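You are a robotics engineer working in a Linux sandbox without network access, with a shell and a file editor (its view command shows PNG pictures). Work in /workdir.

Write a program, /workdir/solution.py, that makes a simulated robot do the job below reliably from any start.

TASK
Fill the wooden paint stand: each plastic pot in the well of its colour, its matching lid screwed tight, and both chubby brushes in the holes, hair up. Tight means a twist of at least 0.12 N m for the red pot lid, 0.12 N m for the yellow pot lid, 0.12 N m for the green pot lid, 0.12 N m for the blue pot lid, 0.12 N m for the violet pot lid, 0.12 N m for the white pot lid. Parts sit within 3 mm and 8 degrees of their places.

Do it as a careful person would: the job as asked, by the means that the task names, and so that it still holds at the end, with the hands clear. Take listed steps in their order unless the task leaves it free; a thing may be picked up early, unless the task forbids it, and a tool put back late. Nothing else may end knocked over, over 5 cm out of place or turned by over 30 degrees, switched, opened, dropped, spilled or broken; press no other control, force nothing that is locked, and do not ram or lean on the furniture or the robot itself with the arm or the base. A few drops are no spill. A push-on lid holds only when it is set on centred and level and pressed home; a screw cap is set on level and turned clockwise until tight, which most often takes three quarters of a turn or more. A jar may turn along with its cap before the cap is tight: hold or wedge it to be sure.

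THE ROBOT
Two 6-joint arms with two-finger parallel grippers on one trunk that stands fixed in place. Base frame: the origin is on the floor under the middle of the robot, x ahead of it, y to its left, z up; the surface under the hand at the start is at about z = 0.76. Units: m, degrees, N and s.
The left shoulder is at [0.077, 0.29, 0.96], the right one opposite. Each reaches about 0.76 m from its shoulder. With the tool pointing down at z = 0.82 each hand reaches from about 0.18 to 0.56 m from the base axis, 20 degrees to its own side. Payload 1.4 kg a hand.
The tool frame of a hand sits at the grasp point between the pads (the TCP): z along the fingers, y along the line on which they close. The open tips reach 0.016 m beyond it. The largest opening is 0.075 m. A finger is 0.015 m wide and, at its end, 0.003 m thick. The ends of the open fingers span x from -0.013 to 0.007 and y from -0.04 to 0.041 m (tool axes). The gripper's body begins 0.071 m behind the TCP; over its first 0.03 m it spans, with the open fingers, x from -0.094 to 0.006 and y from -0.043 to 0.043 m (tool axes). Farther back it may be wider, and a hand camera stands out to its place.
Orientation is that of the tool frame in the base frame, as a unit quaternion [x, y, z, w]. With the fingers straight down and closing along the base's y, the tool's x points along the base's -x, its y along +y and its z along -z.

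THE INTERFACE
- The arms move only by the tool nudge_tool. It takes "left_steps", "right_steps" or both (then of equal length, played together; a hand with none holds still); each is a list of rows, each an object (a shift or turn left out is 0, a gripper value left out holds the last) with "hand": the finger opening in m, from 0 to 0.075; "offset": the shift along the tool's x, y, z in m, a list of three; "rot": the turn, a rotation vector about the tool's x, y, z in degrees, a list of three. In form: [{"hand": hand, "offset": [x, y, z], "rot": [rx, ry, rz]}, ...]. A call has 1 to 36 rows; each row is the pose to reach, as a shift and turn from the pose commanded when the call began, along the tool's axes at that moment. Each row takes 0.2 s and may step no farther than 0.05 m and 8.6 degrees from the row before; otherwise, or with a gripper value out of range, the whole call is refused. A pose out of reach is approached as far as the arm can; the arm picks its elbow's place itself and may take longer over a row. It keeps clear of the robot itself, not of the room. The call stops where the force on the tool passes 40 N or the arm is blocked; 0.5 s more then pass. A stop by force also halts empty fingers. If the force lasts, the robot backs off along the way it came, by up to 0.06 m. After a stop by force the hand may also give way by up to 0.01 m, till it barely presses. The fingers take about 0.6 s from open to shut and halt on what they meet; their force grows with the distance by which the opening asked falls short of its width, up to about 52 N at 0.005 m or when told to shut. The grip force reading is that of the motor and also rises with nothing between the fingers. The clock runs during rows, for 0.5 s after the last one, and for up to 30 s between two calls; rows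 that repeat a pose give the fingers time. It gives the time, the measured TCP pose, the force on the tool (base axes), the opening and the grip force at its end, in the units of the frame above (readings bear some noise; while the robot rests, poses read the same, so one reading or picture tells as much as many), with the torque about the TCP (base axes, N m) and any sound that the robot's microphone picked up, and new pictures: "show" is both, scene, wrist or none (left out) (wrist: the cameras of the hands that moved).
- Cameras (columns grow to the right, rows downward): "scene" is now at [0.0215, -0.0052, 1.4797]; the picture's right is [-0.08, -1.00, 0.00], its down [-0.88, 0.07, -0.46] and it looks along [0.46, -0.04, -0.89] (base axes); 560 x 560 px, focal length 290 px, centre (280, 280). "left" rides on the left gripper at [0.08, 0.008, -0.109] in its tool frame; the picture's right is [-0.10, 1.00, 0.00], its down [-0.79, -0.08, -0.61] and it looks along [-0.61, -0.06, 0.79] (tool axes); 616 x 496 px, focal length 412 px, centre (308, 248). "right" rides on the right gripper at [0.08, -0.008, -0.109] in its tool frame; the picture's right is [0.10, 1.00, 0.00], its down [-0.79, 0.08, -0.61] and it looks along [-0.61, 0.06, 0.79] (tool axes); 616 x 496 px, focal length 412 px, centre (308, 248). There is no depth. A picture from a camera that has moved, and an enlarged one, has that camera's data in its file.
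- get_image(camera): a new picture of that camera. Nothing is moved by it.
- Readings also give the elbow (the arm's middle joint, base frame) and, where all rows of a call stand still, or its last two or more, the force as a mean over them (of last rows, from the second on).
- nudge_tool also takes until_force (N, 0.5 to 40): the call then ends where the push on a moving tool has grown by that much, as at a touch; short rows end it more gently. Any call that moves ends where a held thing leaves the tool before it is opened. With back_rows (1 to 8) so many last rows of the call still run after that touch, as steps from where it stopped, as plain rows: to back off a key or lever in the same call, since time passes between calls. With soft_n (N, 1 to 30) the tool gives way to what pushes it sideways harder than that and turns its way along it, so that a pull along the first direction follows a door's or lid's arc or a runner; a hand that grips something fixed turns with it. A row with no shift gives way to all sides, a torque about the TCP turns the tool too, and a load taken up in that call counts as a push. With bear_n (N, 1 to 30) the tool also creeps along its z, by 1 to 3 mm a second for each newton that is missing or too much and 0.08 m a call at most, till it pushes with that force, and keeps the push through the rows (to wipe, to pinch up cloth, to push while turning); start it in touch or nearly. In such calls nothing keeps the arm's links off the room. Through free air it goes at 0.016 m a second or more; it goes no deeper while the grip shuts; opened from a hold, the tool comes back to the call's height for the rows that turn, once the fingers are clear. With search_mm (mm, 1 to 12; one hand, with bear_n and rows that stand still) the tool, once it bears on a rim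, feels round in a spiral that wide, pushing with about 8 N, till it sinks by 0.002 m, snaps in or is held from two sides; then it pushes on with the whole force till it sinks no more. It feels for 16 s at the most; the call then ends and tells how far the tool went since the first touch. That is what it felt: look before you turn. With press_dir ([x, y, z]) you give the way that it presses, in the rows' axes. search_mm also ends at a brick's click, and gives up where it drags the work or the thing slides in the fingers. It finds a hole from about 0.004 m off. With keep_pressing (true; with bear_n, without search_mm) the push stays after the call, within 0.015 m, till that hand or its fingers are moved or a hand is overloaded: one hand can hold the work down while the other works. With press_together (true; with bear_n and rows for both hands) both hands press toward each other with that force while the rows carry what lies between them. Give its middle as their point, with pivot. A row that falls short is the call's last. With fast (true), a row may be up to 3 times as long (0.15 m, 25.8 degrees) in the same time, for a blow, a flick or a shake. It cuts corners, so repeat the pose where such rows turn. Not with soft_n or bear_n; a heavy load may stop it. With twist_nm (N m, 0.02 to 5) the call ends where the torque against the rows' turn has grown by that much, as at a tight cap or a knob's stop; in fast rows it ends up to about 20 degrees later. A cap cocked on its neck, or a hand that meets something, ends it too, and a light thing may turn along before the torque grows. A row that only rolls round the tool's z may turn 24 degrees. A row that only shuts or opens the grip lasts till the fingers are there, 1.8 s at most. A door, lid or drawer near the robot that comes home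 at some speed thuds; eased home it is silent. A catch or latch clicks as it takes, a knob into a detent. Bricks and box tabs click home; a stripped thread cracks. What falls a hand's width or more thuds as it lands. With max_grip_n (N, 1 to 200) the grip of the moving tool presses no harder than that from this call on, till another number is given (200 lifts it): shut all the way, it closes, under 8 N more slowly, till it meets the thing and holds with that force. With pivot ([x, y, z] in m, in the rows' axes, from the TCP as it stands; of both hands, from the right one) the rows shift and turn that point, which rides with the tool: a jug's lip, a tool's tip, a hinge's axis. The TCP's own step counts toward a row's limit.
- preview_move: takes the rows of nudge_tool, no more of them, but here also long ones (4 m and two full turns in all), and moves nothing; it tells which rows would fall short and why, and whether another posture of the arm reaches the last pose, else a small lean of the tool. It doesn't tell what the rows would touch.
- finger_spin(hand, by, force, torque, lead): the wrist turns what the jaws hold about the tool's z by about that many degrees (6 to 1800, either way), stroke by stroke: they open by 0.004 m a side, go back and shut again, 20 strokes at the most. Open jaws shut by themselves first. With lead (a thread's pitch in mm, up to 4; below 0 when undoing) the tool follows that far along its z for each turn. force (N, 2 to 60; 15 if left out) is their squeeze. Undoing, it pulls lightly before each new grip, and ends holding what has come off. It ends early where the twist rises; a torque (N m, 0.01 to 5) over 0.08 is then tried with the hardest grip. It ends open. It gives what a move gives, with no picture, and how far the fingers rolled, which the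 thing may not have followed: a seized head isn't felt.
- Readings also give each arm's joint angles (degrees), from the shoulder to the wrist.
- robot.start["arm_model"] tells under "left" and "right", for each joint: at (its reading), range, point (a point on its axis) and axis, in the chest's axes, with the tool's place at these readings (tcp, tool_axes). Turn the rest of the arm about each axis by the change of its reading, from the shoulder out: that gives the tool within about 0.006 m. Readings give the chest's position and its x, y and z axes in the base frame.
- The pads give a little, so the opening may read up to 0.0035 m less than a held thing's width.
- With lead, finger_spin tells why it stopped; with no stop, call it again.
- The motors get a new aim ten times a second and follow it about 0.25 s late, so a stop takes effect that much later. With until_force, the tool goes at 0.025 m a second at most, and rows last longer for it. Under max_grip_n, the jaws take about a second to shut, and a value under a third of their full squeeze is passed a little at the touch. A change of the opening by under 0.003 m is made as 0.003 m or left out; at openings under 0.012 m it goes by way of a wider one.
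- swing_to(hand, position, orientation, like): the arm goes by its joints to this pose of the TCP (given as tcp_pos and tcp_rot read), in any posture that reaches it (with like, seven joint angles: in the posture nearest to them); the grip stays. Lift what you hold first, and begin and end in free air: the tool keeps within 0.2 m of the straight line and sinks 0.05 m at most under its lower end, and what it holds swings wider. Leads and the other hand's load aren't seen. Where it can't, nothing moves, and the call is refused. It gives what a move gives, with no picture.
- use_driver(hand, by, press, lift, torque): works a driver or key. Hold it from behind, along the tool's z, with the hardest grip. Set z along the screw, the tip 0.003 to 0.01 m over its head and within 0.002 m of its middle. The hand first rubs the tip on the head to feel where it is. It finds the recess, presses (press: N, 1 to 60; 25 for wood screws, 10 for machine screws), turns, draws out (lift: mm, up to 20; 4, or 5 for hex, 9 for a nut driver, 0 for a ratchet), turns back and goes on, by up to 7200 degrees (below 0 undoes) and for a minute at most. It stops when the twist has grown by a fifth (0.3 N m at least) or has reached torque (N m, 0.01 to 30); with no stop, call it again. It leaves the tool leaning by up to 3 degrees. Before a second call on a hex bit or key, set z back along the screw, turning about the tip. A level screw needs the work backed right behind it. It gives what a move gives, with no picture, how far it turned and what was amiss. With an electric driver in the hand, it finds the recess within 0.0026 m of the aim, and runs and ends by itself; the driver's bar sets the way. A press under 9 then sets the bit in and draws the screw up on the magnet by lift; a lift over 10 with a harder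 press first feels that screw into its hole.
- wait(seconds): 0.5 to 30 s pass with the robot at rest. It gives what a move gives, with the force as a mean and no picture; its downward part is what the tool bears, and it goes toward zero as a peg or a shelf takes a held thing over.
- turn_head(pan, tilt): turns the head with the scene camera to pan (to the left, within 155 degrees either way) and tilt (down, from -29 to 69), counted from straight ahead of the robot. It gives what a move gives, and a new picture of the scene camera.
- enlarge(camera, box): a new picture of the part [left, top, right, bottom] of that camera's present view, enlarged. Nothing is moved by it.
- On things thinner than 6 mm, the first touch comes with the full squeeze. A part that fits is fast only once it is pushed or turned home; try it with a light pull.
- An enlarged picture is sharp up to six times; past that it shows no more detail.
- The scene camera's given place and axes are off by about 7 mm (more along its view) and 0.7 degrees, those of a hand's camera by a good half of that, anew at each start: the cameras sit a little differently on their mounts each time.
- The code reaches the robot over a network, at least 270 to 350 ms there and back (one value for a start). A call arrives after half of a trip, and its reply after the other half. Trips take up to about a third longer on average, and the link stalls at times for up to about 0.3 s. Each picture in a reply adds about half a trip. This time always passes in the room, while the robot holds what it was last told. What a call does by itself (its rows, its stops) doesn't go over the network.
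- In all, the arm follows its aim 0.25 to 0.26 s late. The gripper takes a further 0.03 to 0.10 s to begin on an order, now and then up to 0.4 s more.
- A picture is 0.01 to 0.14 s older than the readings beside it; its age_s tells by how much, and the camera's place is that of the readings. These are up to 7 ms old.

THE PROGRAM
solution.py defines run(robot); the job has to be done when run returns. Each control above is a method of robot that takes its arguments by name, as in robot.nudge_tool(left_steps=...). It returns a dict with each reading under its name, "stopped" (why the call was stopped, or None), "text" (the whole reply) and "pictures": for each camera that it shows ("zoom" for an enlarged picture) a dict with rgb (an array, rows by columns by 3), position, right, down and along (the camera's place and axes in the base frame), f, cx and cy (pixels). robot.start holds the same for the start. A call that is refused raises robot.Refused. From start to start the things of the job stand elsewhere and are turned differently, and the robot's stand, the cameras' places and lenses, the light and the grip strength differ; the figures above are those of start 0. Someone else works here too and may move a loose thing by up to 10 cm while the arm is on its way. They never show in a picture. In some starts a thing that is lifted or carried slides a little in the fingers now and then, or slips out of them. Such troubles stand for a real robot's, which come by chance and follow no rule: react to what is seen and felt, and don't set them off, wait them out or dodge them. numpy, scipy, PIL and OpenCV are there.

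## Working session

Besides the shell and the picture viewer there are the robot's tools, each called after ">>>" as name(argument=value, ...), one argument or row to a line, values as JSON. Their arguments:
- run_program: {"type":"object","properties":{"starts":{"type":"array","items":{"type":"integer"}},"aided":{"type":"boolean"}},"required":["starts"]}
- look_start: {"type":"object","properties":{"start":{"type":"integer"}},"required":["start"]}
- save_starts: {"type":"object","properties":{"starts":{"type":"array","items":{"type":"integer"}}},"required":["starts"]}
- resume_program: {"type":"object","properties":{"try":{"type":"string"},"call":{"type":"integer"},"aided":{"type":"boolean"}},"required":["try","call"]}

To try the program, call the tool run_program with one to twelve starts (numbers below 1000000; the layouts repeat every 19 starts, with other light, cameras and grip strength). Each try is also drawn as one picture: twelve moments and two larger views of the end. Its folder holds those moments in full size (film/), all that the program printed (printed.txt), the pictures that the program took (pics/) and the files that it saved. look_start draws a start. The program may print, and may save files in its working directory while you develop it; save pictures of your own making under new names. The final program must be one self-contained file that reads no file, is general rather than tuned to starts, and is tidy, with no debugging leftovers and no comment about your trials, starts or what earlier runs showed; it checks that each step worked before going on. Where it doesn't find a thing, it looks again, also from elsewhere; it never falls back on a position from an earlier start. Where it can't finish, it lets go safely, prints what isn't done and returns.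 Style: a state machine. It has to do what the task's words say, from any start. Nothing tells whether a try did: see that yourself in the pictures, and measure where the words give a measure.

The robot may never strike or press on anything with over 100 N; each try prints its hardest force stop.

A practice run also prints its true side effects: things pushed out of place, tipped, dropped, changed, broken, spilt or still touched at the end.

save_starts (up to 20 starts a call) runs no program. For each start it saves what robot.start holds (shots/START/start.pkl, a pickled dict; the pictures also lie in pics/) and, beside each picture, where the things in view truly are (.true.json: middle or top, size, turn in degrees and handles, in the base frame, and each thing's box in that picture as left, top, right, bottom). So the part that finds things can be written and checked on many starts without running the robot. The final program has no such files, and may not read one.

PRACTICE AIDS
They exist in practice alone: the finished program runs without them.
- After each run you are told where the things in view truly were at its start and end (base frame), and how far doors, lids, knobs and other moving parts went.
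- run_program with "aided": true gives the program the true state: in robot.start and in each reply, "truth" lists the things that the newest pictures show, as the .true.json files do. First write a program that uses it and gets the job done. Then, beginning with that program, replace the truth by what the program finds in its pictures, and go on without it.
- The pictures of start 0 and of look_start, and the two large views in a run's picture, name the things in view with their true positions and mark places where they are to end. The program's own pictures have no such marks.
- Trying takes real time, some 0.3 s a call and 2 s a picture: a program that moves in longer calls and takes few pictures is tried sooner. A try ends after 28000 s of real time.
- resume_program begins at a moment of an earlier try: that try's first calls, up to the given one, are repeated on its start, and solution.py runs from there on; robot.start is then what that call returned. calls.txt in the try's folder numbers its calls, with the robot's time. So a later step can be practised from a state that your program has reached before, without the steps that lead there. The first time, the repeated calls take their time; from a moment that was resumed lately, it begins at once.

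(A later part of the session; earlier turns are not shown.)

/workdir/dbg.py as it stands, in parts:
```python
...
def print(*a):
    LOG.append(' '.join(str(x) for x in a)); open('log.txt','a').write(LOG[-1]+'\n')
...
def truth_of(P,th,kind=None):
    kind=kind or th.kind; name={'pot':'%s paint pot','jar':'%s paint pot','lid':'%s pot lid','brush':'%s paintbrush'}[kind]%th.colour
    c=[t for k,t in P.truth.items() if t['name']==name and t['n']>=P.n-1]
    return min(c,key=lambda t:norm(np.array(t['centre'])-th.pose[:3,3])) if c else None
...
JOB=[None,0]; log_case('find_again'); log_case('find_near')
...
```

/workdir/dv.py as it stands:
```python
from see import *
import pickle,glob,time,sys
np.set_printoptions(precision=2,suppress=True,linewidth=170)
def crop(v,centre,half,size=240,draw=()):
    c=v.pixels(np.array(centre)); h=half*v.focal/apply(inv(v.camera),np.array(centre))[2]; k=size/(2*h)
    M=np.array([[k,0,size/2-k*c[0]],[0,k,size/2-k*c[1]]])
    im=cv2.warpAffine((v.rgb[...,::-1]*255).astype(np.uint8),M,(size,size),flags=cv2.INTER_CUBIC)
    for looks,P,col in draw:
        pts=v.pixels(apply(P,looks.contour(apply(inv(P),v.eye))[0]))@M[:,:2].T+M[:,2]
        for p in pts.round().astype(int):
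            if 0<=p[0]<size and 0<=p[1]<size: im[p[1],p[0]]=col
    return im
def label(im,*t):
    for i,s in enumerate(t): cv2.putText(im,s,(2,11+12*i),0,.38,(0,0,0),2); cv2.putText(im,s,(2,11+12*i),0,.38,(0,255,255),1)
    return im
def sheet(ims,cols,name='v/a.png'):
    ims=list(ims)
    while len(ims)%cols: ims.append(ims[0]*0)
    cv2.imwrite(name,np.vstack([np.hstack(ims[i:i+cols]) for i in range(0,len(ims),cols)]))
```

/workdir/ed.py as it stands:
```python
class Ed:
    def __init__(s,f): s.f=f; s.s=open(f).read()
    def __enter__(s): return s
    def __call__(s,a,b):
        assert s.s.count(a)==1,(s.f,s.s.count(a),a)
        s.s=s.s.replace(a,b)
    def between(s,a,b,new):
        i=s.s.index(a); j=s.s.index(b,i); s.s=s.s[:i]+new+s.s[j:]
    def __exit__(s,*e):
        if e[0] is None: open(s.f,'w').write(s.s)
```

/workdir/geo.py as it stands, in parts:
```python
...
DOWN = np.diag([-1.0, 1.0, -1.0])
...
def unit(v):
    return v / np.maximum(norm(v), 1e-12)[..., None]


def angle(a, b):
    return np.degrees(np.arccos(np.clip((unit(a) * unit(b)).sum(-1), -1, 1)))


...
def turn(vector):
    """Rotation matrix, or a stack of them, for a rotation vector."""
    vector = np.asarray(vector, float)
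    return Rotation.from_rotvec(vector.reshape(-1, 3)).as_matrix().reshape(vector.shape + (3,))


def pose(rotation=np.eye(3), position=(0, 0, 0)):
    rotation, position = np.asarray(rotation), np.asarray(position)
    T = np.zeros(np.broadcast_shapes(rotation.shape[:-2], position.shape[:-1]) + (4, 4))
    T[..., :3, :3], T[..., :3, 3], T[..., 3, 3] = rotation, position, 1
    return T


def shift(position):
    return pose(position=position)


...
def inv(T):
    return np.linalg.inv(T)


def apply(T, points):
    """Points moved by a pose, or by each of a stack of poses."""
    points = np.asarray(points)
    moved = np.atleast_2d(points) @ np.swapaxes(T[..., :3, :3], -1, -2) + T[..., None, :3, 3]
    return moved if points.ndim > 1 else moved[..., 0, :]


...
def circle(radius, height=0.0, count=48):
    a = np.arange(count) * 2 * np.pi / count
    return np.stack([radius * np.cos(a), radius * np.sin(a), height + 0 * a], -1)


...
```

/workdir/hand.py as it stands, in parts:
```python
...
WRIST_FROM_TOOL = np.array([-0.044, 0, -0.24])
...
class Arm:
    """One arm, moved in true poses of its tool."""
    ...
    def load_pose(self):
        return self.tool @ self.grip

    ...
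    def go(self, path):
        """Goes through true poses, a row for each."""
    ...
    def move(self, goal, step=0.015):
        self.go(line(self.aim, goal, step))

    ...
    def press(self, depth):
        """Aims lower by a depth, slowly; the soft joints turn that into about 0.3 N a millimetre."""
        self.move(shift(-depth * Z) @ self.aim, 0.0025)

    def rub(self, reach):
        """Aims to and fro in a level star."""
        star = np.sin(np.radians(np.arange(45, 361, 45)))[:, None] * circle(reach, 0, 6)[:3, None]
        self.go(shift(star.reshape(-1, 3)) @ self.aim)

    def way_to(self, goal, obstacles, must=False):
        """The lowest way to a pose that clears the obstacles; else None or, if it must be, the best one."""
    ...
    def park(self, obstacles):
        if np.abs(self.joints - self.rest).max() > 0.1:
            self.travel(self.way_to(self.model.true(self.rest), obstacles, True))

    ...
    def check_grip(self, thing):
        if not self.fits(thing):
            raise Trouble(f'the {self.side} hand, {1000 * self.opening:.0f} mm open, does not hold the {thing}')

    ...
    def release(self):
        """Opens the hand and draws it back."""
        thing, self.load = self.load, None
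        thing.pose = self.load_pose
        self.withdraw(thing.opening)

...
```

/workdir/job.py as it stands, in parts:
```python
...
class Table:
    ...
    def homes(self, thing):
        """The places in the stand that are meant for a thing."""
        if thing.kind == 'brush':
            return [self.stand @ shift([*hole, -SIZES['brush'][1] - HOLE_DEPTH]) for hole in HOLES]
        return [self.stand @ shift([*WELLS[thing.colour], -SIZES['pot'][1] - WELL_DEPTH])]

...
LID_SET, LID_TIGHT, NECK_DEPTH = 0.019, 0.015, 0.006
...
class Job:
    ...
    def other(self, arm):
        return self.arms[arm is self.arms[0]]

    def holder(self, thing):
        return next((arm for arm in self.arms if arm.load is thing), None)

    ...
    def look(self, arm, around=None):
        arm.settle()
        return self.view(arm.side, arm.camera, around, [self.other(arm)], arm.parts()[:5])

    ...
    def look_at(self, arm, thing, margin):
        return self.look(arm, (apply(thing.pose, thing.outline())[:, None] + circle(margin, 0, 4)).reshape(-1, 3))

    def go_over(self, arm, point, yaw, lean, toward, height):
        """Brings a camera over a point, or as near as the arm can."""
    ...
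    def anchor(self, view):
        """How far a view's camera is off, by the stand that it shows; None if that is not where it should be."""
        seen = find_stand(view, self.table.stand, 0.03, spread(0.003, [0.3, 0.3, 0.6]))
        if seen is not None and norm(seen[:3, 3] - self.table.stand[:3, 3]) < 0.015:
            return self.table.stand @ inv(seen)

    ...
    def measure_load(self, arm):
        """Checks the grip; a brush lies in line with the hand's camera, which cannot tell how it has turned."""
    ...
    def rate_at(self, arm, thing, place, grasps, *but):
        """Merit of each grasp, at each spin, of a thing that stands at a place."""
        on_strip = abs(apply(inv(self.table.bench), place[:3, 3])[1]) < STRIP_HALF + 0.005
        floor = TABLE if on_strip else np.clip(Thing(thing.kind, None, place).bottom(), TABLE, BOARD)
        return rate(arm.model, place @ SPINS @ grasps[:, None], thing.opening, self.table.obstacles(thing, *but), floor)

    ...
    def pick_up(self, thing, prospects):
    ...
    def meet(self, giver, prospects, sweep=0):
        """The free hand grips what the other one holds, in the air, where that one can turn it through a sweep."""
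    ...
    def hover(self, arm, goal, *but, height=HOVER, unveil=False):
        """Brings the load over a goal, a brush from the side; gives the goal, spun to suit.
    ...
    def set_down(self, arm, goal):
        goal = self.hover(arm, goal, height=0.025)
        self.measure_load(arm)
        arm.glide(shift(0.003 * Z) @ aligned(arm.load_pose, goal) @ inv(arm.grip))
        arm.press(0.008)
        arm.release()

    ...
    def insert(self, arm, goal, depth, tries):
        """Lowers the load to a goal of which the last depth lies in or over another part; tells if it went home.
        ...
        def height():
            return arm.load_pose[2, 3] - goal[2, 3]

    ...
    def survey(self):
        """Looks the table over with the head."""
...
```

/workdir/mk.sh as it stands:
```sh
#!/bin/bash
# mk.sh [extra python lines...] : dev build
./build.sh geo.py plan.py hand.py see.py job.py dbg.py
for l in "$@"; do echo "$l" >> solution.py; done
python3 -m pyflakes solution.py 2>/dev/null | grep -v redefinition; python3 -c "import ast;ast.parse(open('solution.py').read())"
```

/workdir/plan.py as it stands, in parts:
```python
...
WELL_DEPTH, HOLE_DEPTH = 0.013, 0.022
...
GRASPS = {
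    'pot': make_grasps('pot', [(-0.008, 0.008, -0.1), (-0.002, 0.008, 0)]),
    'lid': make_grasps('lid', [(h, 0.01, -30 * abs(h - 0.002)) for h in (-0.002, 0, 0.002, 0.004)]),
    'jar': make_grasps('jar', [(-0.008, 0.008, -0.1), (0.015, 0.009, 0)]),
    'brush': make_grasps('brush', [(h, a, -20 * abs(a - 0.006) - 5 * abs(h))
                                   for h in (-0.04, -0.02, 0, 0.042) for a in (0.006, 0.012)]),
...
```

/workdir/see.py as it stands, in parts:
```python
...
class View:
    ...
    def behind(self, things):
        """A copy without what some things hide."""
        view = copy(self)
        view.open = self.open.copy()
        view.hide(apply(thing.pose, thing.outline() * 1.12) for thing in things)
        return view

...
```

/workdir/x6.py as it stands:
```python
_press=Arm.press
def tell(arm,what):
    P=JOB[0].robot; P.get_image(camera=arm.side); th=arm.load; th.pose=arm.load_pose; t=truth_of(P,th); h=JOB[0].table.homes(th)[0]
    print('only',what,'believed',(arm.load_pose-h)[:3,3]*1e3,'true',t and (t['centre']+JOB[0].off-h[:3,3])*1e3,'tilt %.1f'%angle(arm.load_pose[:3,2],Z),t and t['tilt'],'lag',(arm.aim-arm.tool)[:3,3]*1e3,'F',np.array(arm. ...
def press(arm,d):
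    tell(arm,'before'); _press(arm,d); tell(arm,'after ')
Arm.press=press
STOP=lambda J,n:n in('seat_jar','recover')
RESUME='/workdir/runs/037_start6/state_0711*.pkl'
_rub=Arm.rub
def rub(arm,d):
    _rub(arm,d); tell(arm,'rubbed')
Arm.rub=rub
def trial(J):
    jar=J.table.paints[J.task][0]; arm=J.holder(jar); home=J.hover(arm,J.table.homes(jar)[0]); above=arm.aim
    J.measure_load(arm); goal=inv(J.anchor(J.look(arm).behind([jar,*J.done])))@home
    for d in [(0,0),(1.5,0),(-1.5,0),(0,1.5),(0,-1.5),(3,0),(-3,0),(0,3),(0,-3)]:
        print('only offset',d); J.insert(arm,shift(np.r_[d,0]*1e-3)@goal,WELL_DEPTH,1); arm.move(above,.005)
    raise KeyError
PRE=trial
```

```bash
cd /workdir && cut -c1-150 $(ls -d runs/*_start6 | tail -1)/log.txt
```

```text
  #715 held right green jar 1  moved [ 0.1 -0.   0. ] 0.5 deg m0.70 err [-0.5 -0.6 -0. ] tilt 1/2
  #717 anchor [ 0.1 -0.2 -0.5] [-0.  -0.1 -0. ]
only offset (0, 0)
only before believed [ 0.5  0.5 21. ] true [ 1.  1. 21.] tilt 0.1 3 lag [0.8 0.5 1. ] F [0.7 0.  0.2]
only after  believed [ 6.1  2.3 13. ] true [ 7.  3. 14.] tilt 1.8 5 lag [ -4.3  -1.  -10.8] F [ 0.5 -0.3  1.9]
only rubbed believed [ 8.1  3.4 13.7] true [ 9.  5. 14.] tilt 2.4 6 lag [ -6.1  -1.9 -11.4] F [ 0.2 -0.3  1.5]
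  #732 INSERT right green jar False [-2.4 -1.8 24.8] tilt 1.1 grip [ 8.6  0.  22.6] lean -42/-0.1 w 35.6 beside [0. 0.]
only offset (1.5, 0)
only before believed [ 1.8  0.2 16.4] true [ 2.  1. 16.] tilt 0.0 3 lag [0.7 0.4 0.1] F [0.8 0.4 0.2]
only after  believed [ 9.1  3.4 13.2] true [10.  5. 14.] tilt 2.1 5 lag [ -5.9  -2.5 -16.4] F [-0.2 -0.3  2.7]
only rubbed believed [12.4  5.1 13.5] true [13.  7. 14.] tilt 3.1 6 lag [ -9.   -4.  -16.6] F [-0.7 -0.8  2.6]
  #743 INSERT right green jar False [-3.1 -0.8 25.2] tilt 0.9 grip [ 8.6  0.  22.6] lean -42/-0.1 w 35.6 beside [0. 0.]
only offset (-1.5, 0)
only before believed [-0.4  1.6 22.8] true [ 1.  1. 23.] tilt 0.5 3 lag [ 0.6  0.1 -3.1] F [0.8 0.7 0. ]
only after  believed [ 1.2  1.3 12.2] true [ 2.  2. 13.] tilt 0.6 4 lag [ -1.    0.4 -12.6] F [-1.2 -1.4  4.5]
only rubbed believed [ 1.2  1.  12.4] true [ 2.  2. 13.] tilt 1.0 4 lag [ -0.9   0.7 -12.7] F [-2.5 -1.5  2.5]
  #765 INSERT right green jar False [-3.2 -2.3 25. ] tilt 1.3 grip [ 8.6  0.  22.6] lean -42/-0.1 w 35.6 beside [0. 0.]
only offset (0, 1.5)
only before believed [ 0.5  2.  17.3] true [ 2.  2. 17.] tilt 0.1 3 lag [ 0.4  0.5 -1.9] F [ 0.3 -0.1  0. ]
only after  believed [ 7.5  5.1 13.1] true [ 9.  5. 14.] tilt 2.1 5 lag [ -5.8  -2.2 -17.4] F [-0.9 -0.6  2.9]
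only rubbed believed [11.5  6.4 13.5] true [13.  7. 14.] tilt 3.0 6 lag [ -9.6  -3.4 -17.8] F [-0.6  1.   2.3]
  #777 INSERT right green jar False [-2.7 -1.9 24.9] tilt 1.0 grip [ 8.6  0.  22.6] lean -42/-0.1 w 35.6 beside [0. 0.]
only offset (0, -1.5)
only before believed [-0.3 -0.9 17.6] true [-1.  1. 17.] tilt 0.1 3 lag [ 0.9 -0.5 -2.2] F [2.9 1.7 0.2]
only after  believed [ 0.4 -0.8 10.8] true [ 1.  1. 12.] tilt 0.4 3 lag [  0.2  -0.6 -15.5] F [-3.4 -1.9  3.9]
only rubbed believed [-0.  -0.7 10.7] true [ 1. -0. 12.] tilt 0.6 4 lag [  0.6  -0.6 -15.3] F [-3.6 -1.9  3.6]
  #789 INSERT right green jar False [-2.9 -1.3 24.3] tilt 1.3 grip [ 8.6  0.  22.6] lean -42/-0.1 w 35.6 beside [0. 0.]
only offset (3, 0)
only before believed [ 5.   1.2 24. ] true [ 5.  2. 24.] tilt 0.8 4 lag [ 0.1  0.2 -2.5] F [ 0.4  0.  -0.2]
only after  believed [ 8.9  3.5 13.5] true [ 9.  5. 14.] tilt 1.9 5 lag [ -3.5  -1.9 -11.9] F [0.3 0.4 1.4]
only rubbed believed [11.7  5.  14.1] true [12.  6. 14.] tilt 2.9 6 lag [ -6.   -3.3 -12.4] F [0.4 0.9 1.1]
  #810 INSERT right green jar False [-2.6 -0.7 27.3] tilt 0.9 grip [ 8.6  0.  22.6] lean -42/-0.1 w 35.6 beside [0. 0.]
only offset (-3, 0)
only before believed [-3.3  0.  20.5] true [-2. -0. 21.] tilt 0.3 3 lag [ 1.4  0.9 -0.9] F [-4.3 -2.5  0.2]
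only after  believed [-0.3  0.3 10.8] true [ 1. -0. 12.] tilt 0.8 4 lag [ -1.4   0.6 -11.2] F [-2.4 -0.7  4.5]
only rubbed believed [-1.6  0.3  0.6] true [-1. -0.  1.] tilt 0.3 3 lag [-0.4  0.5 -1.1] F [ 0.9 -1.6  0.6]
only before believed [-1.6  0.3  0.6] true [-1. -0.  1.] tilt 0.3 3 lag [-0.4  0.5 -1.1] F [ 0.9 -1.6  0.6]
only after  believed [-1.1  0.   0.3] true [ 0. -0.  1.] tilt 0.4 3 lag [-0.8  0.8 -7.9] F [-0.3 -1.1  3. ]
  #827 INSERT right green jar True [ 1.9 -0.2 -0.1] tilt 0.4 grip [ 8.6  0.  22.6] lean -42/-0.1 w 35.6 beside [0. 0.]
only offset (0, 3)
only before believed [ 1.3  4.  25. ] true [ 2.  4. 26.] tilt 0.4 3 lag [-0.1  0.9 -1.4] F [-1.5 -0.4  0.6]
only after  believed [ 5.   5.7 13.4] true [ 6.  6. 14.] tilt 1.5 4 lag [-3.5 -0.6 -9.7] F [ 1.2 -0.3  0.6]
only rubbed believed [ 6.5  7.1 14. ] true [ 7.  8. 14.] tilt 2.3 5 lag [ -4.7  -1.9 -10.2] F [-0.6 -0.9  0.9]
  #847 INSERT right green jar False [-3.7 -1.3 24.1] tilt 1.2 grip [ 8.6  0.  22.6] lean -42/-0.1 w 35.6 beside [0. 0.]
only offset (0, -3)
only before believed [ 0.1 -2.7 20. ] true [ 0. -0. 20.] tilt 0.2 3 lag [ 1.1 -0.7  0.9] F [ 1.2  0.7 -0.4]
only after  believed [ 0.5 -2.8  4.3] true [ 0. -1.  4.] tilt 0.3 3 lag [ 0.7 -0.6 -3.4] F [-0.9  0.9  0.2]
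only before believed [ 0.5 -2.8  4.3] true [ 0. -1.  4.] tilt 0.3 3 lag [ 0.7 -0.6 -3.4] F [-0.9  0.9  0.2]
only after  believed [ 0.4 -2.2  0.2] true [ 0. -1.  1.] tilt 0.3 3 lag [ 0.8 -1.1 -6.3] F [-5.6 -2.2  2.3]
  #858 INSERT right green jar True [ 0.5  0.6 -0.3] tilt 0.3 grip [ 8.6  0.  22.6] lean -42/-0.1 w 35.6 beside [0. 0.]
```

```bash
cd /workdir && cat > e3.py <<'E'
from ed import Ed
with Ed('hand.py') as e:
    e.between('''    def rub(self''','''    def way_to(self''','''    def rub(self):
        """Aims to and fro in a level star, and back against the skid of a leaning hand whose wrist gives way to a push."""
        star = np.sin(np.radians(np.arange(45, 361, 45)))[:, None] * circle(0.004, 0, 6)[:3, None]
        lever = unit(self.load_pose[:3, 3] - apply(self.tool, WRIST_FROM_TOOL))
        back = np.linspace(0 * Z, 0.026 * lever[2] * lever * [1, 1, 0], 24)
        self.go(shift(star.reshape(-1, 3) + back) @ self.aim)

''')
with Ed('job.py') as e:
    e('arm.rub(0.004)','arm.rub()')
E
python3 e3.py; sed -i 's/def rub(arm,d)/def rub(arm)/; s/_rub(arm,d)/_rub(arm)/; s/    raise KeyError/    J.insert(arm,goal,WELL_DEPTH,7); arm.release(); return J.recover/' x6.py; ./mk.sh "$(cat x6.py)"
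```

```text
(no output)
```

>>> resume_program(
  try="037_start6",
  call=711,
  aided=true,
)

```text
start 6: the program ran to its end; ended at 1577 s after 178 calls; force stops 0; side effects: none; picture: runs/043_start6/film.png
truly, at the start (base frame, m): red paint pot middle [0.579, 0.264, 0.787], turned -115.0 degrees; yellow paint pot middle [0.639, 0.386, 0.783], turned -98.0 degrees; green paint pot middle [0.468, 0.186, 0.787], turned 127.0 degrees; blue paint pot middle [0.58, 0.19, 0.787], turned -88.0 degrees; violet paint pot middle [0.477, 0.272, 0.787], turned 28.0 degrees; white paint pot middle [0.471, 0.334, 0.787], turned 176.0 degrees; chubby paintbrush middle [0.538, 0.123, 0.784], turned -90.0 degrees; chubby paintbrush middle [0.496, -0.234, 0.784], turned -85.0 degrees; red pot lid middle [0.449, -0.325, 0.774], turned -72.0 degrees; yellow pot lid middle [0.502, -0.432, 0.774], turned -66.0 degrees; green pot lid middle [0.525, -0.323, 0.774], turned 159.0 degrees; blue pot lid middle [0.601, -0.286, 0.771], turned -40.0 degrees; violet pot lid middle [0.435, -0.487, 0.772], turned 81.0 degrees; white pot lid middle [0.611, -0.406, 0.772], turned 65.0 degrees; lid board middle [0.506, -0.345, 0.771], turned -85.0 degrees; paint pot board middle [0.538, 0.236, 0.771], turned -90.0 degrees
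truly, at the end (base frame, m): red paint pot middle [0.61, 0.037, 0.794], turned -99.0 degrees; yellow paint pot middle [0.639, 0.386, 0.783], turned -98.0 degrees; green paint pot middle [0.61, -0.028, 0.794], turned -29.0 degrees; blue paint pot middle [0.58, 0.19, 0.787], turned -88.0 degrees; violet paint pot middle [0.477, 0.272, 0.787], turned 28.0 degrees; white paint pot middle [0.471, 0.334, 0.787], turned 176.0 degrees; chubby paintbrush middle [0.538, 0.123, 0.784], turned -90.0 degrees; chubby paintbrush middle [0.496, -0.234, 0.784], turned -85.0 degrees; red pot lid middle [0.61, 0.037, 0.809], turned -166.0 degrees; green pot lid middle [0.61, -0.028, 0.809], turned 174.0 degrees; blue pot lid middle [0.601, -0.286, 0.771], turned -40.0 degrees; paint stand middle [0.565, -0.05, 0.774], turned -90.0 degrees; wide flat paintbrush middle [0.713, -0.169, 0.794], turned 64.0 degrees; mixing cup middle [0.732, -0.136, 0.775], turned -91.0 degrees; violet paint jar middle [0.755, -0.067, 0.779], turned -98.0 degrees; grass painting middle [0.761, -0.051, 0.76], its own corners [[0.687, 0.053, 0.76], [0.69, -0.158, 0.76], [0.838, -0.155, 0.76], [0.837, 0.055, 0.76]], 100% lying open
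only before believed [-0.8  0.5 17. ] true [ 0.  1. 18.] tilt 0.1 2 lag [ 0.4  0.3 -0.7] F [-2.5 -0.2 -0.2]
only after  believed [ 0.2  0.5 10.9] true [ 1. -0. 12.] tilt 0.3 2 lag [ -0.5   0.4 -14.5] F [-3.3 -2.9  5.2]
only rubbed believed [-1.  -1.4  1.4] true [-1. -1.  1.] tilt 2.1 4 lag [-7.6 -4.6 -4.8] F [4.4 1.  0.1]
only before believed [-1.  -1.4  1.4] true [-1. -1.  1.] tilt 2.1 4 lag [-7.6 -4.6 -4.8] F [4.4 1.  0.1]
only after  believed [-1.2 -1.9  0.4] true [-1. -1.  1.] tilt 2.2 4 lag [ -7.3  -4.2 -10.9] F [-1.2 -0.4  1.5]
END #889 t=1576 real=0 done 1 troubles 0
```

```bash
cd /workdir && cut -c1-135 $(ls -d runs/*_start6 | tail -1)/log.txt | grep -v "not done"
```

```text
  #715 held right green jar 1  moved [ 0.1 -0.   0.1] 0.6 deg m0.70 err [-0.6  0.7 -0.4] tilt 1/2
  #717 anchor [-0.  -0.6 -0.4] [-0.  0. -0.]
only offset (0, 0)
only before believed [-0.5  0.4 17.4] true [ 0. -0. 18.] tilt 0.1 3 lag [-0.1  1.3 -2.8] F [ 0.2  0.4 -1. ]
only after  believed [-0.2  0.5 10.8] true [ 1. -0. 12.] tilt 0.1 3 lag [ -0.4   1.1 -16.3] F [-3.4 -2.7  7.7]
only rubbed believed [-2.  -1.2  1.5] true [-1. -1.  1.] tilt 1.9 5 lag [-6.9 -3.9 -6.7] F [3.5 1.2 0. ]
only before believed [-2.  -1.2  1.5] true [-1. -1.  1.] tilt 1.9 5 lag [-6.9 -3.9 -6.7] F [3.5 1.2 0. ]
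only after  believed [-1.7 -1.5  0.2] true [-1. -1.  1.] tilt 1.9 5 lag [ -7.2  -3.8 -12.5] F [ 0.1 -1.2  4.8]
  #732 INSERT right green jar True [-1.7 -2.  -0.2] tilt 1.9 grip [ 8.6  0.1 22.7] lean -42/-0.1 w 35.6 beside [0. 0.]
only offset (1.5, 0)
only before believed [ 0.6  0.7 14.9] true [ 1. -0. 15.] tilt 0.1 3 lag [ 1.  -0.   0.6] F [-0.5 -0.3  0.1]
only after  believed [ 8.7  4.2 12.9] true [10.  5. 14.] tilt 2.6 6 lag [ -6.3  -3.2 -17.1] F [-0.3  0.2  3.2]
only rubbed believed [ 6.   1.4 13. ] true [ 7.  3. 14.] tilt 4.0 7 lag [-12.5  -7.5 -16.9] F [2.2 0.1 1.7]
  #744 INSERT right green jar False [-0.5 -0.4 34.4] tilt 0.1 grip [ 8.6  0.1 22.7] lean -42/-0.1 w 35.6 beside [0. 0.]
only offset (-1.5, 0)
only before believed [-1.7  1.1 18.9] true [-1.  1. 19.] tilt 0.1 3 lag [2.1 0.7 5.9] F [-2.3 -1.6 -1.2]
only after  believed [ 1.1  1.6 12.3] true [ 2.  2. 13.] tilt 1.0 4 lag [-0.4  0.3 -7.4] F [-2.3  0.1  3.6]
only rubbed believed [-2.7 -0.8  8.3] true [-2. -1.  7.] tilt 2.4 5 lag [-5.2 -4.3 -3.3] F [5.7 2.9 0. ]
only before believed [-2.7 -0.8  8.3] true [-2. -1.  7.] tilt 2.4 5 lag [-5.2 -4.3 -3.3] F [5.7 2.9 0. ]
only after  believed [-2.1 -1.8  6.3] true [-1. -1.  7.] tilt 2.4 5 lag [-5.8 -3.3 -8.3] F [1.5 0.7 0.3]
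  #761 INSERT right green jar False [-1.4 -1.2 33.4] tilt 0.3 grip [ 8.6  0.1 22.7] lean -42/-0.1 w 35.6 beside [0. 0.]
only offset (0, 1.5)
only before believed [-0.1  1.9 20. ] true [ 0.  3. 21.] tilt 0.1 3 lag [ 0.4  0.7 -0.7] F [-5.2 -2.   0.7]
only after  believed [ 5.6  5.2 13.2] true [ 7.  6. 14.] tilt 1.8 5 lag [ -4.8  -2.3 -13.7] F [ 0.3 -0.7  2. ]
only rubbed believed [ 3.   1.8 12.9] true [ 4.  3. 14.] tilt 3.3 6 lag [-10.9  -6.  -13.2] F [2.1 0.4 1.8]
  #784 INSERT right green jar False [-0.2 -0.8 36.3] tilt 0.2 grip [ 8.6  0.1 22.7] lean -42/-0.1 w 35.6 beside [0. 0.]
only offset (0, -1.5)
only before believed [-0.2 -1.1 18.1] true [ 0. -0. 18.] tilt 0.1 3 lag [ 0.5  0.  -2.2] F [ 0.2  0.4 -0.2]
only after  believed [ 0.  -0.8 10.2] true [ 0. -0. 11.] tilt 0.2 3 lag [  0.3  -0.3 -14.2] F [-2.6 -1.5  5.2]
only before believed [ 0.  -0.8 10.2] true [ 0. -0. 11.] tilt 0.2 3 lag [  0.3  -0.3 -14.2] F [-2.6 -1.5  5.2]
only after  believed [ 0.4 -0.7 -0.3] true [ 0. -0.  1.] tilt 0.2 2 lag [ -0.1  -0.4 -10.8] F [-1.4 -0.8  3.7]
  #797 INSERT right green jar True [ 0.4  0.2 -0.8] tilt 0.2 grip [ 8.6  0.1 22.7] lean -42/-0.1 w 35.6 beside [0. 0.]
only offset (3, 0)
only before believed [ 3.3  0.9 19.2] true [ 3.  2. 20.] tilt 0.3 3 lag [ 0.9 -0.2 -0.2] F [-4.8 -2.6 -0.5]
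only after  believed [ 9.4  3.4 13.2] true [10.  5. 14.] tilt 2.1 4 lag [ -4.7  -2.5 -14. ] F [-0.3 -1.1  2.3]
only rubbed believed [ 6.2  1.1 13. ] true [ 6.  3. 14.] tilt 3.7 6 lag [-10.2  -7.2 -13.5] F [ 1.5 -0.7  1.5]
  #818 INSERT right green jar False [-0.2 -0.4 35. ] tilt 0.1 grip [ 8.6  0.1 22.7] lean -42/-0.1 w 35.6 beside [0. 0.]
only offset (-3, 0)
only before believed [-2.7  0.9 21. ] true [-2.  1. 21.] tilt 0.4 3 lag [1.1 1.2 1.8] F [-0.5 -0.6 -0.8]
only after  believed [ 2.8  3.7 13.1] true [ 3.  4. 14.] tilt 2.1 4 lag [ -4.   -1.3 -10.1] F [0.4 0.3 1. ]
only rubbed believed [-1.   0.7 13.2] true [-1.  2. 13.] tilt 3.4 6 lag [ -9.   -5.4 -10. ] F [1.3 0.7 1.5]
  #833 INSERT right green jar False [-1.2 -0.9 33.1] tilt 0.2 grip [ 8.6  0.1 22.7] lean -42/-0.1 w 35.6 beside [0. 0.]
only offset (0, 3)
only before believed [-0.   3.7 20.2] true [ 1.  4. 20.] tilt 0.6 3 lag [ 0.6  0.6 -1.1] F [ 0.7 -0.8 -0.9]
only after  believed [ 5.7  6.4 13.5] true [ 7.  7. 14.] tilt 1.9 4 lag [ -4.8  -2.  -14.2] F [-0.1 -0.5  1.7]
only rubbed believed [ 3.4  4.3 13.4] true [ 4.  6. 14.] tilt 3.6 6 lag [-11.1  -6.8 -13.9] F [1.3 0.3 2.4]
  #852 INSERT right green jar False [-0.5 -0.4 33.9] tilt 0.2 grip [ 8.6  0.1 22.7] lean -42/-0.1 w 35.6 beside [0. 0.]
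only offset (0, -3)
only before believed [ 0.7 -2.3 19.1] true [ 1. -0. 19.] tilt 0.3 2 lag [ 0.4 -2.1 -2.5] F [0.5 0.9 0.8]
only after  believed [ 0.6 -2.7  0.1] true [ 0. -1.  1.] tilt 0.3 2 lag [ 0.5 -1.6 -3.5] F [-0.3 -1.   0.6]
only before believed [ 0.6 -2.7  0.1] true [ 0. -1.  1.] tilt 0.3 2 lag [ 0.5 -1.6 -3.5] F [-0.3 -1.   0.6]
only after  believed [ 1.  -2.4 -0.2] true [ 1. -0.  1.] tilt 0.5 2 lag [  0.2  -1.9 -10.2] F [-1.3 -0.8  2.3]
  #863 INSERT right green jar True [ 0.9  0.  -0.6] tilt 0.5 grip [ 8.6  0.1 22.7] lean -42/-0.1 w 35.6 beside [0. 0.]
only before believed [-0.8  0.5 17. ] true [ 0.  1. 18.] tilt 0.1 2 lag [ 0.4  0.3 -0.7] F [-2.5 -0.2 -0.2]
only after  believed [ 0.2  0.5 10.9] true [ 1. -0. 12.] tilt 0.3 2 lag [ -0.5   0.4 -14.5] F [-3.3 -2.9  5.2]
only rubbed believed [-1.  -1.4  1.4] true [-1. -1.  1.] tilt 2.1 4 lag [-7.6 -4.6 -4.8] F [4.4 1.  0.1]
only before believed [-1.  -1.4  1.4] true [-1. -1.  1.] tilt 2.1 4 lag [-7.6 -4.6 -4.8] F [4.4 1.  0.1]
only after  believed [-1.2 -1.9  0.4] true [-1. -1.  1.] tilt 2.2 4 lag [ -7.3  -4.2 -10.9] F [-1.2 -0.4  1.5]
  #886 INSERT right green jar True [-1.3 -2.5 -0.1] tilt 2.2 grip [ 8.6  0.1 22.7] lean -42/-0.1 w 35.6 beside [0. 0.]
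  SEATED green jar off [ 0. -0.  0.] tilt 0
#889 recover green t=1576 real=0
END #889 t=1576 real=0 done 1 troubles 0
```

```bash
cd /workdir && cat > e4.py <<'E'
from ed import Ed
with Ed('hand.py') as e:
    e.between('''    def rub(self''','''    def way_to(self''','''    def bear(self, aim, forces):
        """Aims off from a pose by as much as the arm and the wrist give way when the load bears with each of some forces."""
        wrist = apply(aim, WRIST_FROM_TOOL)
        bends = turn(np.cross(self.load_pose[:3, 3] - wrist, forces) / WRIST_STIFFNESS)
        self.go(pose(bends, wrist + forces / ARM_STIFFNESS) @ shift(-wrist) @ aim)

''')
    e('''-0.24])
''','''-0.24])
ARM_STIFFNESS, WRIST_STIFFNESS = 300, 10.5
''')
with Ed('job.py') as e:
    e.between('''            arm.press(min(depth, 0.008) + 0.012)''','''            arm.check_grip(arm.load)
            self.landed''','''            arm.press(height() - depth + 0.006)
            touch = arm.aim
            arm.bear(touch, PUSH)
            if depth > NECK_DEPTH and height() > depth - 0.004:
                arm.bear(touch, RUB)
            if depth > NECK_DEPTH and height() < depth - 0.004:
                arm.move(shift(-(depth + 0.004) * Z) @ touch, 0.0025)
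''')
    e('''PATIENCE = 9
''','''PUSH = np.linspace(0.1, 1, 8)[:, None] * [0, 0, -3.5]
RUB = PUSH[-1] + (np.sin(np.radians(np.arange(45, 361, 45)))[:, None] * circle(1.8, 0, 6)[:3, None]).reshape(-1, 3)
PATIENCE = 9
''')
E
python3 e4.py; cat > x6.py <<'E'
_bear=Arm.bear
def tell(arm,what):
    P=JOB[0].robot; P.get_image(camera=arm.side); th=arm.load; th.pose=arm.load_pose; t=truth_of(P,th); h=JOB[0].table.homes(th)[0]
    print('only',what,'believed',(arm.load_pose-h)[:3,3]*1e3,'true',t and (t['centre']+JOB[0].off-h[:3,3])*1e3,'tilt %.1f'%angle(arm.load_pose[:3,2],Z),t and t['tilt'],'lag',(arm.aim-arm.tool)[:3,3]*1e3,'F',np.array(arm.readings[arm.side+'_force']))
def bear(arm,a,f):
    if len(f)<10: tell(arm,'touch ')
    _bear(arm,a,f); tell(arm,'pushed' if len(f)<10 else 'rubbed')
Arm.bear=bear
STOP=lambda J,n:n in('seat_jar','recover')
RESUME='/workdir/runs/037_start6/state_0711*.pkl'
def trial(J):
    jar=J.table.paints[J.task][0]; arm=J.holder(jar); home=J.hover(arm,J.table.homes(jar)[0]); above=arm.aim
    J.measure_load(arm); goal=inv(J.anchor(J.look(arm).behind([jar,*J.done])))@home
    for d in [(0,0),(1.5,0),(-1.5,0),(0,1.5),(0,-1.5),(3,0),(-3,0),(0,3),(0,-3)]:
        print('only offset',d); J.insert(arm,shift(np.r_[d,0]*1e-3)@goal,WELL_DEPTH,1); arm.move(above,.005)
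    J.insert(arm,goal,WELL_DEPTH,7); arm.release(); return J.recover
PRE=trial
E
./mk.sh "$(cat x6.py)"
```

```text
(no output)
```

>>> resume_program(
  try="037_start6",
  call=711,
  aided=true,
)

```text
start 6: the program ran to its end; ended at 1598 s after 183 calls; force stops 0; side effects: none; picture: runs/044_start6/film.png
truly, at the start (base frame, m): red paint pot middle [0.579, 0.264, 0.787], turned -115.0 degrees; yellow paint pot middle [0.639, 0.386, 0.783], turned -98.0 degrees; green paint pot middle [0.468, 0.186, 0.787], turned 127.0 degrees; blue paint pot middle [0.58, 0.19, 0.787], turned -88.0 degrees; violet paint pot middle [0.477, 0.272, 0.787], turned 28.0 degrees; white paint pot middle [0.471, 0.334, 0.787], turned 176.0 degrees; chubby paintbrush middle [0.538, 0.123, 0.784], turned -90.0 degrees; chubby paintbrush middle [0.496, -0.234, 0.784], turned -85.0 degrees; red pot lid middle [0.449, -0.325, 0.774], turned -72.0 degrees; yellow pot lid middle [0.502, -0.432, 0.774], turned -66.0 degrees; green pot lid middle [0.525, -0.323, 0.774], turned 159.0 degrees; blue pot lid middle [0.601, -0.286, 0.771], turned -40.0 degrees; violet pot lid middle [0.435, -0.487, 0.772], turned 81.0 degrees; white pot lid middle [0.611, -0.406, 0.772], turned 65.0 degrees; lid board middle [0.506, -0.345, 0.771], turned -85.0 degrees; paint pot board middle [0.538, 0.236, 0.771], turned -90.0 degrees
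truly, at the end (base frame, m): red paint pot middle [0.61, 0.037, 0.794], turned -99.0 degrees; yellow paint pot middle [0.639, 0.386, 0.783], turned -98.0 degrees; green paint pot middle [0.611, -0.028, 0.794], turned -31.0 degrees; blue paint pot middle [0.58, 0.19, 0.787], turned -88.0 degrees; violet paint pot middle [0.477, 0.272, 0.787], turned 28.0 degrees; white paint pot middle [0.471, 0.334, 0.787], turned 176.0 degrees; chubby paintbrush middle [0.538, 0.123, 0.784], turned -90.0 degrees; chubby paintbrush middle [0.496, -0.234, 0.784], turned -85.0 degrees; red pot lid middle [0.61, 0.037, 0.809], turned -166.0 degrees; green pot lid middle [0.611, -0.028, 0.809], turned 173.0 degrees; blue pot lid middle [0.601, -0.286, 0.771], turned -40.0 degrees; paint stand middle [0.565, -0.05, 0.774], turned -90.0 degrees; wide flat paintbrush middle [0.713, -0.169, 0.794], turned 64.0 degrees; mixing cup middle [0.732, -0.136, 0.775], turned -91.0 degrees; violet paint jar middle [0.755, -0.067, 0.779], turned -98.0 degrees; grass painting middle [0.761, -0.051, 0.76], its own corners [[0.687, 0.053, 0.76], [0.69, -0.158, 0.76], [0.838, -0.155, 0.76], [0.837, 0.055, 0.76]], 100% lying open
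only touch  believed [ 3.6  3.2 13.5] true [ 4.  3. 14.] tilt 0.9 3 lag [-0.9 -0.8 -4.9] F [ 1.5 -0.3 -0.6]
only pushed believed [ 4.6  3.9 12.2] true [ 6.  4. 14.] tilt 1.2 4 lag [ -9.3  -7.9 -21. ] F [-4.6 -2.5  3.1]
only rubbed believed [ 8.3  0.5 13.5] true [ 9. -0. 14.] tilt 2.1 4 lag [-12.7  -4.9 -22.4] F [2.4 0.1 5.1]
only touch  believed [-0.2 -0.3 11.9] true [ 0.  1. 12.] tilt 0.4 3 lag [-1.2 -1.9 -5.6] F [-1.3 -1.1  1. ]
only pushed believed [-1.2 -2.2  0.5] true [-1. -1.  1.] tilt 0.2 3 lag [ -7.8  -6.5 -11.7] F [ 0.4 -0.5 -0.6]
END #894 t=1597 real=0 done 1 troubles 0
```

```bash
cd /workdir && cut -c1-125 $(ls -d runs/*_start6 | tail -1)/log.txt | grep -v "not done"
```

```text
  #715 held right green jar 1  moved [ 0.  -0.   0.2] 0.5 deg m0.70 err [-0.7 -0.3 -0.3] tilt 1/2
  #717 anchor [-0.   0.1 -0.4] [ 0.  -0.  -0.1]
only offset (0, 0)
only touch  believed [ 2.1  1.2 15.9] true [ 3.  1. 16.] tilt 0.9 4 lag [-0.1  0.1 -2.5] F [ 0.3 -0.1  0.5]
only pushed believed [ 1.  -0.3 11.9] true [ 2.  1. 13.] tilt 0.6 4 lag [ -6.7  -4.6 -16.2] F [-1.1  0.1  3.2]
only rubbed believed [-1.5 -0.9  1.1] true [-1. -1.  1.] tilt 0.5 3 lag [-4.3 -4.2 -5.4] F [2.6 1.3 0.2]
  #733 INSERT right green jar True [-0.7 -0.  -0.1] tilt 0.2 grip [ 8.5  0.1 22.7] lean -42/-0.1 w 35.6 beside [0. 0.]
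only offset (1.5, 0)
only touch  believed [ 7.2  3.  13.7] true [ 7.  5. 14.] tilt 1.7 5 lag [-3.5 -2.6 -8.4] F [2.2 0.9 1.6]
only pushed believed [ 7.7  4.2 13.2] true [ 8.  5. 14.] tilt 2.0 5 lag [-11.7 -10.2 -25.6] F [3.2 0.1 2.7]
only rubbed believed [12.4 -2.4 14. ] true [13. -0. 15.] tilt 2.5 5 lag [-16.2  -4.  -26.4] F [2.4 1.  4.5]
  #755 INSERT right green jar False [-1.4 -1.9 26.6] tilt 1.1 grip [ 8.5  0.1 22.7] lean -42/-0.1 w 35.6 beside [0. 0.]
only offset (-1.5, 0)
only touch  believed [-1.5  1.  12.6] true [-1.  1. 13.] tilt 0.5 3 lag [ 0.2  1.3 -1.5] F [ 0.4  0.5 -0.8]
only pushed believed [-2.3 -0.6  3.1] true [-1. -1.  3.] tilt 0.6 3 lag [-6.6 -3.3 -9.6] F [1.  0.8 0.5]
  #765 INSERT right green jar True [ 1.5 -1.2  0.4] tilt 0.8 grip [ 8.5  0.1 22.7] lean -42/-0.1 w 35.6 beside [0. 0.]
only offset (0, 1.5)
only touch  believed [ 1.8  2.8 13.2] true [ 2.  3. 14.] tilt 1.0 4 lag [-1.6 -0.4 -5.3] F [ 0.9  0.3 -0.2]
only pushed believed [ 2.7  4.3 12.3] true [ 4.  4. 14.] tilt 1.5 5 lag [ -9.8  -7.9 -22. ] F [-4.7 -1.9  4.2]
only rubbed believed [ 7.1  1.6 12.8] true [ 9.  1. 14.] tilt 2.2 5 lag [-13.9  -5.7 -22.4] F [-3.9 -2.   3.5]
  #777 INSERT right green jar False [-2.  -2.7 26.4] tilt 1.2 grip [ 8.5  0.1 22.7] lean -42/-0.1 w 35.6 beside [0. 0.]
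only offset (0, -1.5)
only touch  believed [ 1.1 -1.1 12.1] true [ 1.  1. 12.] tilt 0.5 3 lag [ 0.5 -1.2 -3.9] F [ 0.2 -0.8  0.5]
only pushed believed [-1.  -3.1  0.1] true [-1. -1.  1.] tilt 0.1 3 lag [-5.1 -5.7 -9.5] F [-1.  -0.2  0.4]
  #787 INSERT right green jar True [ 0.8 -0.2 -0.1] tilt 0.6 grip [ 8.5  0.1 22.7] lean -42/-0.1 w 35.6 beside [0. 0.]
only offset (3, 0)
only touch  believed [ 4.7  1.2 13.1] true [ 5.  2. 14.] tilt 0.6 3 lag [-0.3 -1.2 -8.3] F [-1.2  0.1  1.8]
only pushed believed [ 7.5  1.8 12. ] true [ 8.  4. 14.] tilt 1.5 4 lag [-10.4  -7.9 -24.4] F [-4.2 -0.7  5.6]
only rubbed believed [11.9 -0.3 13.8] true [13. -0. 14.] tilt 2.5 5 lag [-14.6  -6.2 -26.3] F [2.5 0.4 4.1]
  #799 INSERT right green jar False [-2.2 -2.2 24.4] tilt 1.3 grip [ 8.5  0.1 22.7] lean -42/-0.1 w 35.6 beside [0. 0.]
only offset (-3, 0)
only touch  believed [-1.7  1.  15.4] true [-1.  1. 16.] tilt 0.7 3 lag [-0.5  0.8 -3.4] F [-0.6 -1.1  0. ]
only pushed believed [-2.  -1.1  4.2] true [-1. -1.  5.] tilt 0.5 3 lag [-7.8 -3.5 -9.8] F [ 0.  -0.4  0.9]
  #809 INSERT right green jar True [ 1.8  0.9 -0.3] tilt 0.9 grip [ 8.5  0.1 22.7] lean -42/-0.1 w 35.6 beside [0. 0.]
only offset (0, 3)
only touch  believed [ 2.   3.  13.4] true [ 3.  3. 14.] tilt 0.8 4 lag [-1.9  0.4 -6.2] F [ 1.2 -0.2  1.1]
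only pushed believed [ 4.   3.8 13. ] true [ 5.  4. 14.] tilt 1.4 4 lag [-11.3  -6.5 -23.2] F [2.6 0.7 4.3]
only rubbed believed [ 5.8  3.6 12.9] true [ 7.  4. 14.] tilt 1.7 4 lag [-13.1  -6.5 -23.1] F [ 0.8 -0.9  4.1]
  #821 INSERT right green jar False [-1.9 -1.9 25.8] tilt 1.5 grip [ 8.5  0.1 22.7] lean -42/-0.1 w 35.6 beside [0. 0.]
only offset (0, -3)
only touch  believed [ 0.9 -2.4 12.3] true [ 1. -1. 13.] tilt 0.5 3 lag [ 1.2 -1.3 -3.8] F [ 0.1 -0.6 -0.7]
only pushed believed [-0.3 -3.4  1.4] true [-1. -1.  2.] tilt 0.1 3 lag [ -5.3  -6.7 -10.5] F [ 0.6  0.3 -0.1]
  #834 INSERT right green jar True [ 0.8  0.  -0.7] tilt 0.4 grip [ 8.5  0.1 22.7] lean -42/-0.1 w 35.6 beside [0. 0.]
only touch  believed [ 1.7  1.1 12.5] true [ 2.  2. 13.] tilt 0.5 3 lag [ 0.6 -1.4 -7.7] F [-0.8 -0.8  2.9]
only pushed believed [ 2.2 -0.8 12.2] true [ 2.  2. 13.] tilt 0.8 3 lag [ -7.3  -5.7 -25. ] F [-1.6 -1.4  5.5]
only rubbed believed [ 1.5 -0.3 11.4] true [ 2.  2. 13.] tilt 0.6 3 lag [ -6.6  -6.1 -24.1] F [-4.2 -1.9  5.5]
only touch  believed [ 3.6  3.2 13.5] true [ 4.  3. 14.] tilt 0.9 3 lag [-0.9 -0.8 -4.9] F [ 1.5 -0.3 -0.6]
only pushed believed [ 4.6  3.9 12.2] true [ 6.  4. 14.] tilt 1.2 4 lag [ -9.3  -7.9 -21. ] F [-4.6 -2.5  3.1]
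only rubbed believed [ 8.3  0.5 13.5] true [ 9. -0. 14.] tilt 2.1 4 lag [-12.7  -4.9 -22.4] F [2.4 0.1 5.1]
only touch  believed [-0.2 -0.3 11.9] true [ 0.  1. 12.] tilt 0.4 3 lag [-1.2 -1.9 -5.6] F [-1.3 -1.1  1. ]
only pushed believed [-1.2 -2.2  0.5] true [-1. -1.  1.] tilt 0.2 3 lag [ -7.8  -6.5 -11.7] F [ 0.4 -0.5 -0.6]
  #891 INSERT right green jar True [-0.1 -0.8 -0.6] tilt 0.5 grip [ 8.5  0.1 22.7] lean -42/-0.1 w 35.6 beside [-1.5 -1.4]
  SEATED green jar off [ 1. -0.  0.] tilt 0
#894 recover green t=1597 real=0
END #894 t=1597 real=0 done 1 troubles 0
```

```bash
cd /workdir && cat > e5.py <<'E'
from ed import Ed
with Ed('hand.py') as e:
    e('= 300, 10.5','= 300, 9')
with Ed('job.py') as e:
    e.between('''            arm.press(height() - depth + 0.006)''','''            arm.check_grip(arm.load)
            self.landed''','''            arm.press(height() - depth + 0.005)
            touch = arm.aim
            arm.bear(touch, PUSH)
            if depth > NECK_DEPTH and height() > depth - 0.004:
                arm.bear(touch, RUB)
            if height() < depth - 0.002:
                arm.move(shift(-(depth + 0.003) * Z) @ touch, 0.0025)
''')
E
python3 e5.py; ls runs/037_start1/state*set_lid*; cat > x7.py <<'E'
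STOP=lambda J,n:n in('recover',)
RESUME='/workdir/runs/037_start1/state_0058*.pkl'
def trial(J):
    for col,y in (('white',.06),('green',.12)):
        lid=J.table.paints[col][1]; goal=J.table.spot(lid,y)@pose(DOWN)
        spot=J.table.spot; J.table.spot=lambda th,y:spot(th,y)@pose(DOWN) 
        J.pick_up(lid,{a:-3*GRASPS['lid'][0][:,2,2] for a in J.arms}); h=J.holder(lid)
        g=GRASPS['lid'][0]; o=J.other(h)
        J.meet(h,2*J.rate_at(o,lid,goal,g).max(1)); h.release(); J.park(h); J.measure_load(o); J.set_down(o,goal)
        J.table.spot=spot
        J.look_at(o,lid,.02); J.go_over(o,lid.pose[:3,3],0,25,0,.2); J.look_at(o,lid,.02); J.park(o)
    J.survey()
    return J.recover
PRE=trial
E

```

```text
runs/037_start1/state_0077_set_lid.pkl
runs/037_start1/state_0273_set_lid.pkl
runs/037_start1/state_0458_set_lid.pkl
runs/037_start1/state_0628_set_lid.pkl
runs/037_start1/state_0823_set_lid.pkl
runs/037_start1/state_0998_set_lid.pkl
```

```bash
cd /workdir && sed -i 's/state_0058/state_0077/' x7.py && ./mk.sh "$(cat x7.py)"
```

```text
(no output)
```

>>> resume_program(
  try="037_start1",
  call=77,
  aided=true,
)

```text
start 1: the program crashed; ended at 302 s after 44 calls; force stops 0; side effects: lid white is still touched; picture: runs/045_start1/film.png
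truly, at the start (base frame, m): red paint pot middle [0.36, 0.275, 0.787], turned 21.0 degrees; yellow paint pot middle [0.338, 0.183, 0.783], turned -33.0 degrees; green paint pot middle [0.533, 0.249, 0.787], turned 147.0 degrees; blue paint pot middle [0.505, 0.116, 0.787], turned 62.0 degrees; violet paint pot middle [0.462, 0.182, 0.787], turned 8.0 degrees; white paint pot middle [0.445, 0.273, 0.787], turned -117.0 degrees; chubby paintbrush middle [0.441, 0.07, 0.784], turned -91.0 degrees; chubby paintbrush middle [0.435, -0.289, 0.784], turned -90.0 degrees; red pot lid middle [0.413, -0.392, 0.774], turned -15.0 degrees; yellow pot lid middle [0.347, -0.545, 0.771], turned 37.0 degrees; green pot lid middle [0.333, -0.46, 0.771], turned 138.0 degrees; blue pot lid middle [0.499, -0.35, 0.774], turned 95.0 degrees; violet pot lid middle [0.338, -0.395, 0.772], turned -104.0 degrees; white pot lid middle [0.398, -0.485, 0.774], turned -69.0 degrees; paint stand middle [0.465, -0.1, 0.774], turned -90.0 degrees; paint pot board middle [0.443, 0.183, 0.771], turned -91.0 degrees
truly, at the end (base frame, m): red paint pot middle [0.33, -0.04, 0.779], turned -9.0 degrees; yellow paint pot middle [0.338, 0.183, 0.783], turned -33.0 degrees; green paint pot middle [0.533, 0.249, 0.787], turned 147.0 degrees; blue paint pot middle [0.505, 0.116, 0.787], turned 62.0 degrees; violet paint pot middle [0.462, 0.182, 0.787], turned 8.0 degrees; white paint pot middle [0.445, 0.273, 0.787], turned -117.0 degrees; chubby paintbrush middle [0.441, 0.07, 0.784], turned -91.0 degrees; chubby paintbrush middle [0.435, -0.289, 0.784], turned -90.0 degrees; red pot lid middle [0.413, -0.392, 0.774], turned -15.0 degrees; yellow pot lid middle [0.347, -0.545, 0.771], turned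 37.0 degrees; green pot lid middle [0.333, -0.46, 0.771], turned 138.0 degrees; blue pot lid middle [0.499, -0.35, 0.774], turned 95.0 degrees; violet pot lid middle [0.338, -0.395, 0.772], turned -104.0 degrees; white pot lid middle [0.405, 0.031, 0.9], turned -2.0 degrees; paint pot board middle [0.443, 0.183, 0.771], turned -91.0 degrees; paint stand middle [0.465, -0.1, 0.774], turned -90.0 degrees
truly, parts that move: spare paint drawer slides from 0 (shut) to 320 (open) mm: 0 at the start, 0 to 0 on the way, 0 at the end; pen drawer slides from 0 (shut) to 320 (open) mm: 0 at the start, 0 to 0 on the way, 0 at the end
Traceback (most recent call last):
  File "solution.py", line 1910, in run
    if PRE: state=PRE(J) or state
                  ~~~^^^
  File "solution.py", line 1962, in trial
    J.meet(h,2*J.rate_at(o,lid,goal,g).max(1)); h.release(); J.park(h); J.measure_load(o); J.set_down(o,goal)
                                                                        ~~~~~~~~~~~~~~^^^
  File "solution.py", line 1256, in measure_load
    raise self.missed(arm.load)
<run_path>.Trouble: the white lid is not seen where it should be
```

```bash
cd /workdir && cut -c1-145 $(ls -d runs/*_start1 | tail -1)/log.txt | grep -v "not done"
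```

```text
  #83 rest white lid 1  [ 404.  -490.3  777.1] m0.91 err [-6.1 -1.7  3.1] tilt 0/0
  #86 rest white lid 2  [ 405.  -489.2  775.3] m0.86 err [-5.1 -0.7  1.3] tilt 0/0
  #93 take right white lid grip [-0.   0.  10.6] lean -0/-0.0 w 35.9
  #96 held right white lid 1  moved [-0.7  0.3  0.4] 0.4 deg m0.91 err [-5.  -0.5  1.7] tilt 1/0
  #104 held right white lid 1  moved [ 1.4  2.  -0.7] 2.8 deg m0.90 err [-1.1  2.3 -0.2] tilt 88/91
  #108 held right white lid 2  moved [-0.7  0.8 -0.3] 2.1 deg m0.76 err [1.1 2.7 0.8] tilt 90/91
  #115 take left white lid grip [-0.1  0.  12.5] lean -173/0.0 w 35.1
  #115 met at [-58.6  30.5 899.9] axis [-0. -1.  0.]
  #121 held left white lid 1 WEAK moved [ 0.  0. -0.] 0.0 deg m0.33 err [0.9 2.5 0.6] tilt 91/91
```

```bash
cd /workdir && python3 rv.py 045_start1 104-121
```

```text
Traceback (most recent call last):
  File "/workdir/rv.py", line 24, in <module>
    V=load(sys.argv[1],lambda n:any(lo<=n<=hi for lo,hi in rs)); ns=[]
  File "/workdir/rv.py", line 5, in load
    for n,(cam,f,c,op,im,fits) in pickle.load(open(f'runs/{run}'+'/views.pkl','rb')).items():
                                              ~~~~^^^^^^^^^^^^^^^^^^^^^^^^^^^^^^^^^
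FileNotFoundError: [Errno 2] No such file or directory: 'runs/045_start1/views.pkl'
```

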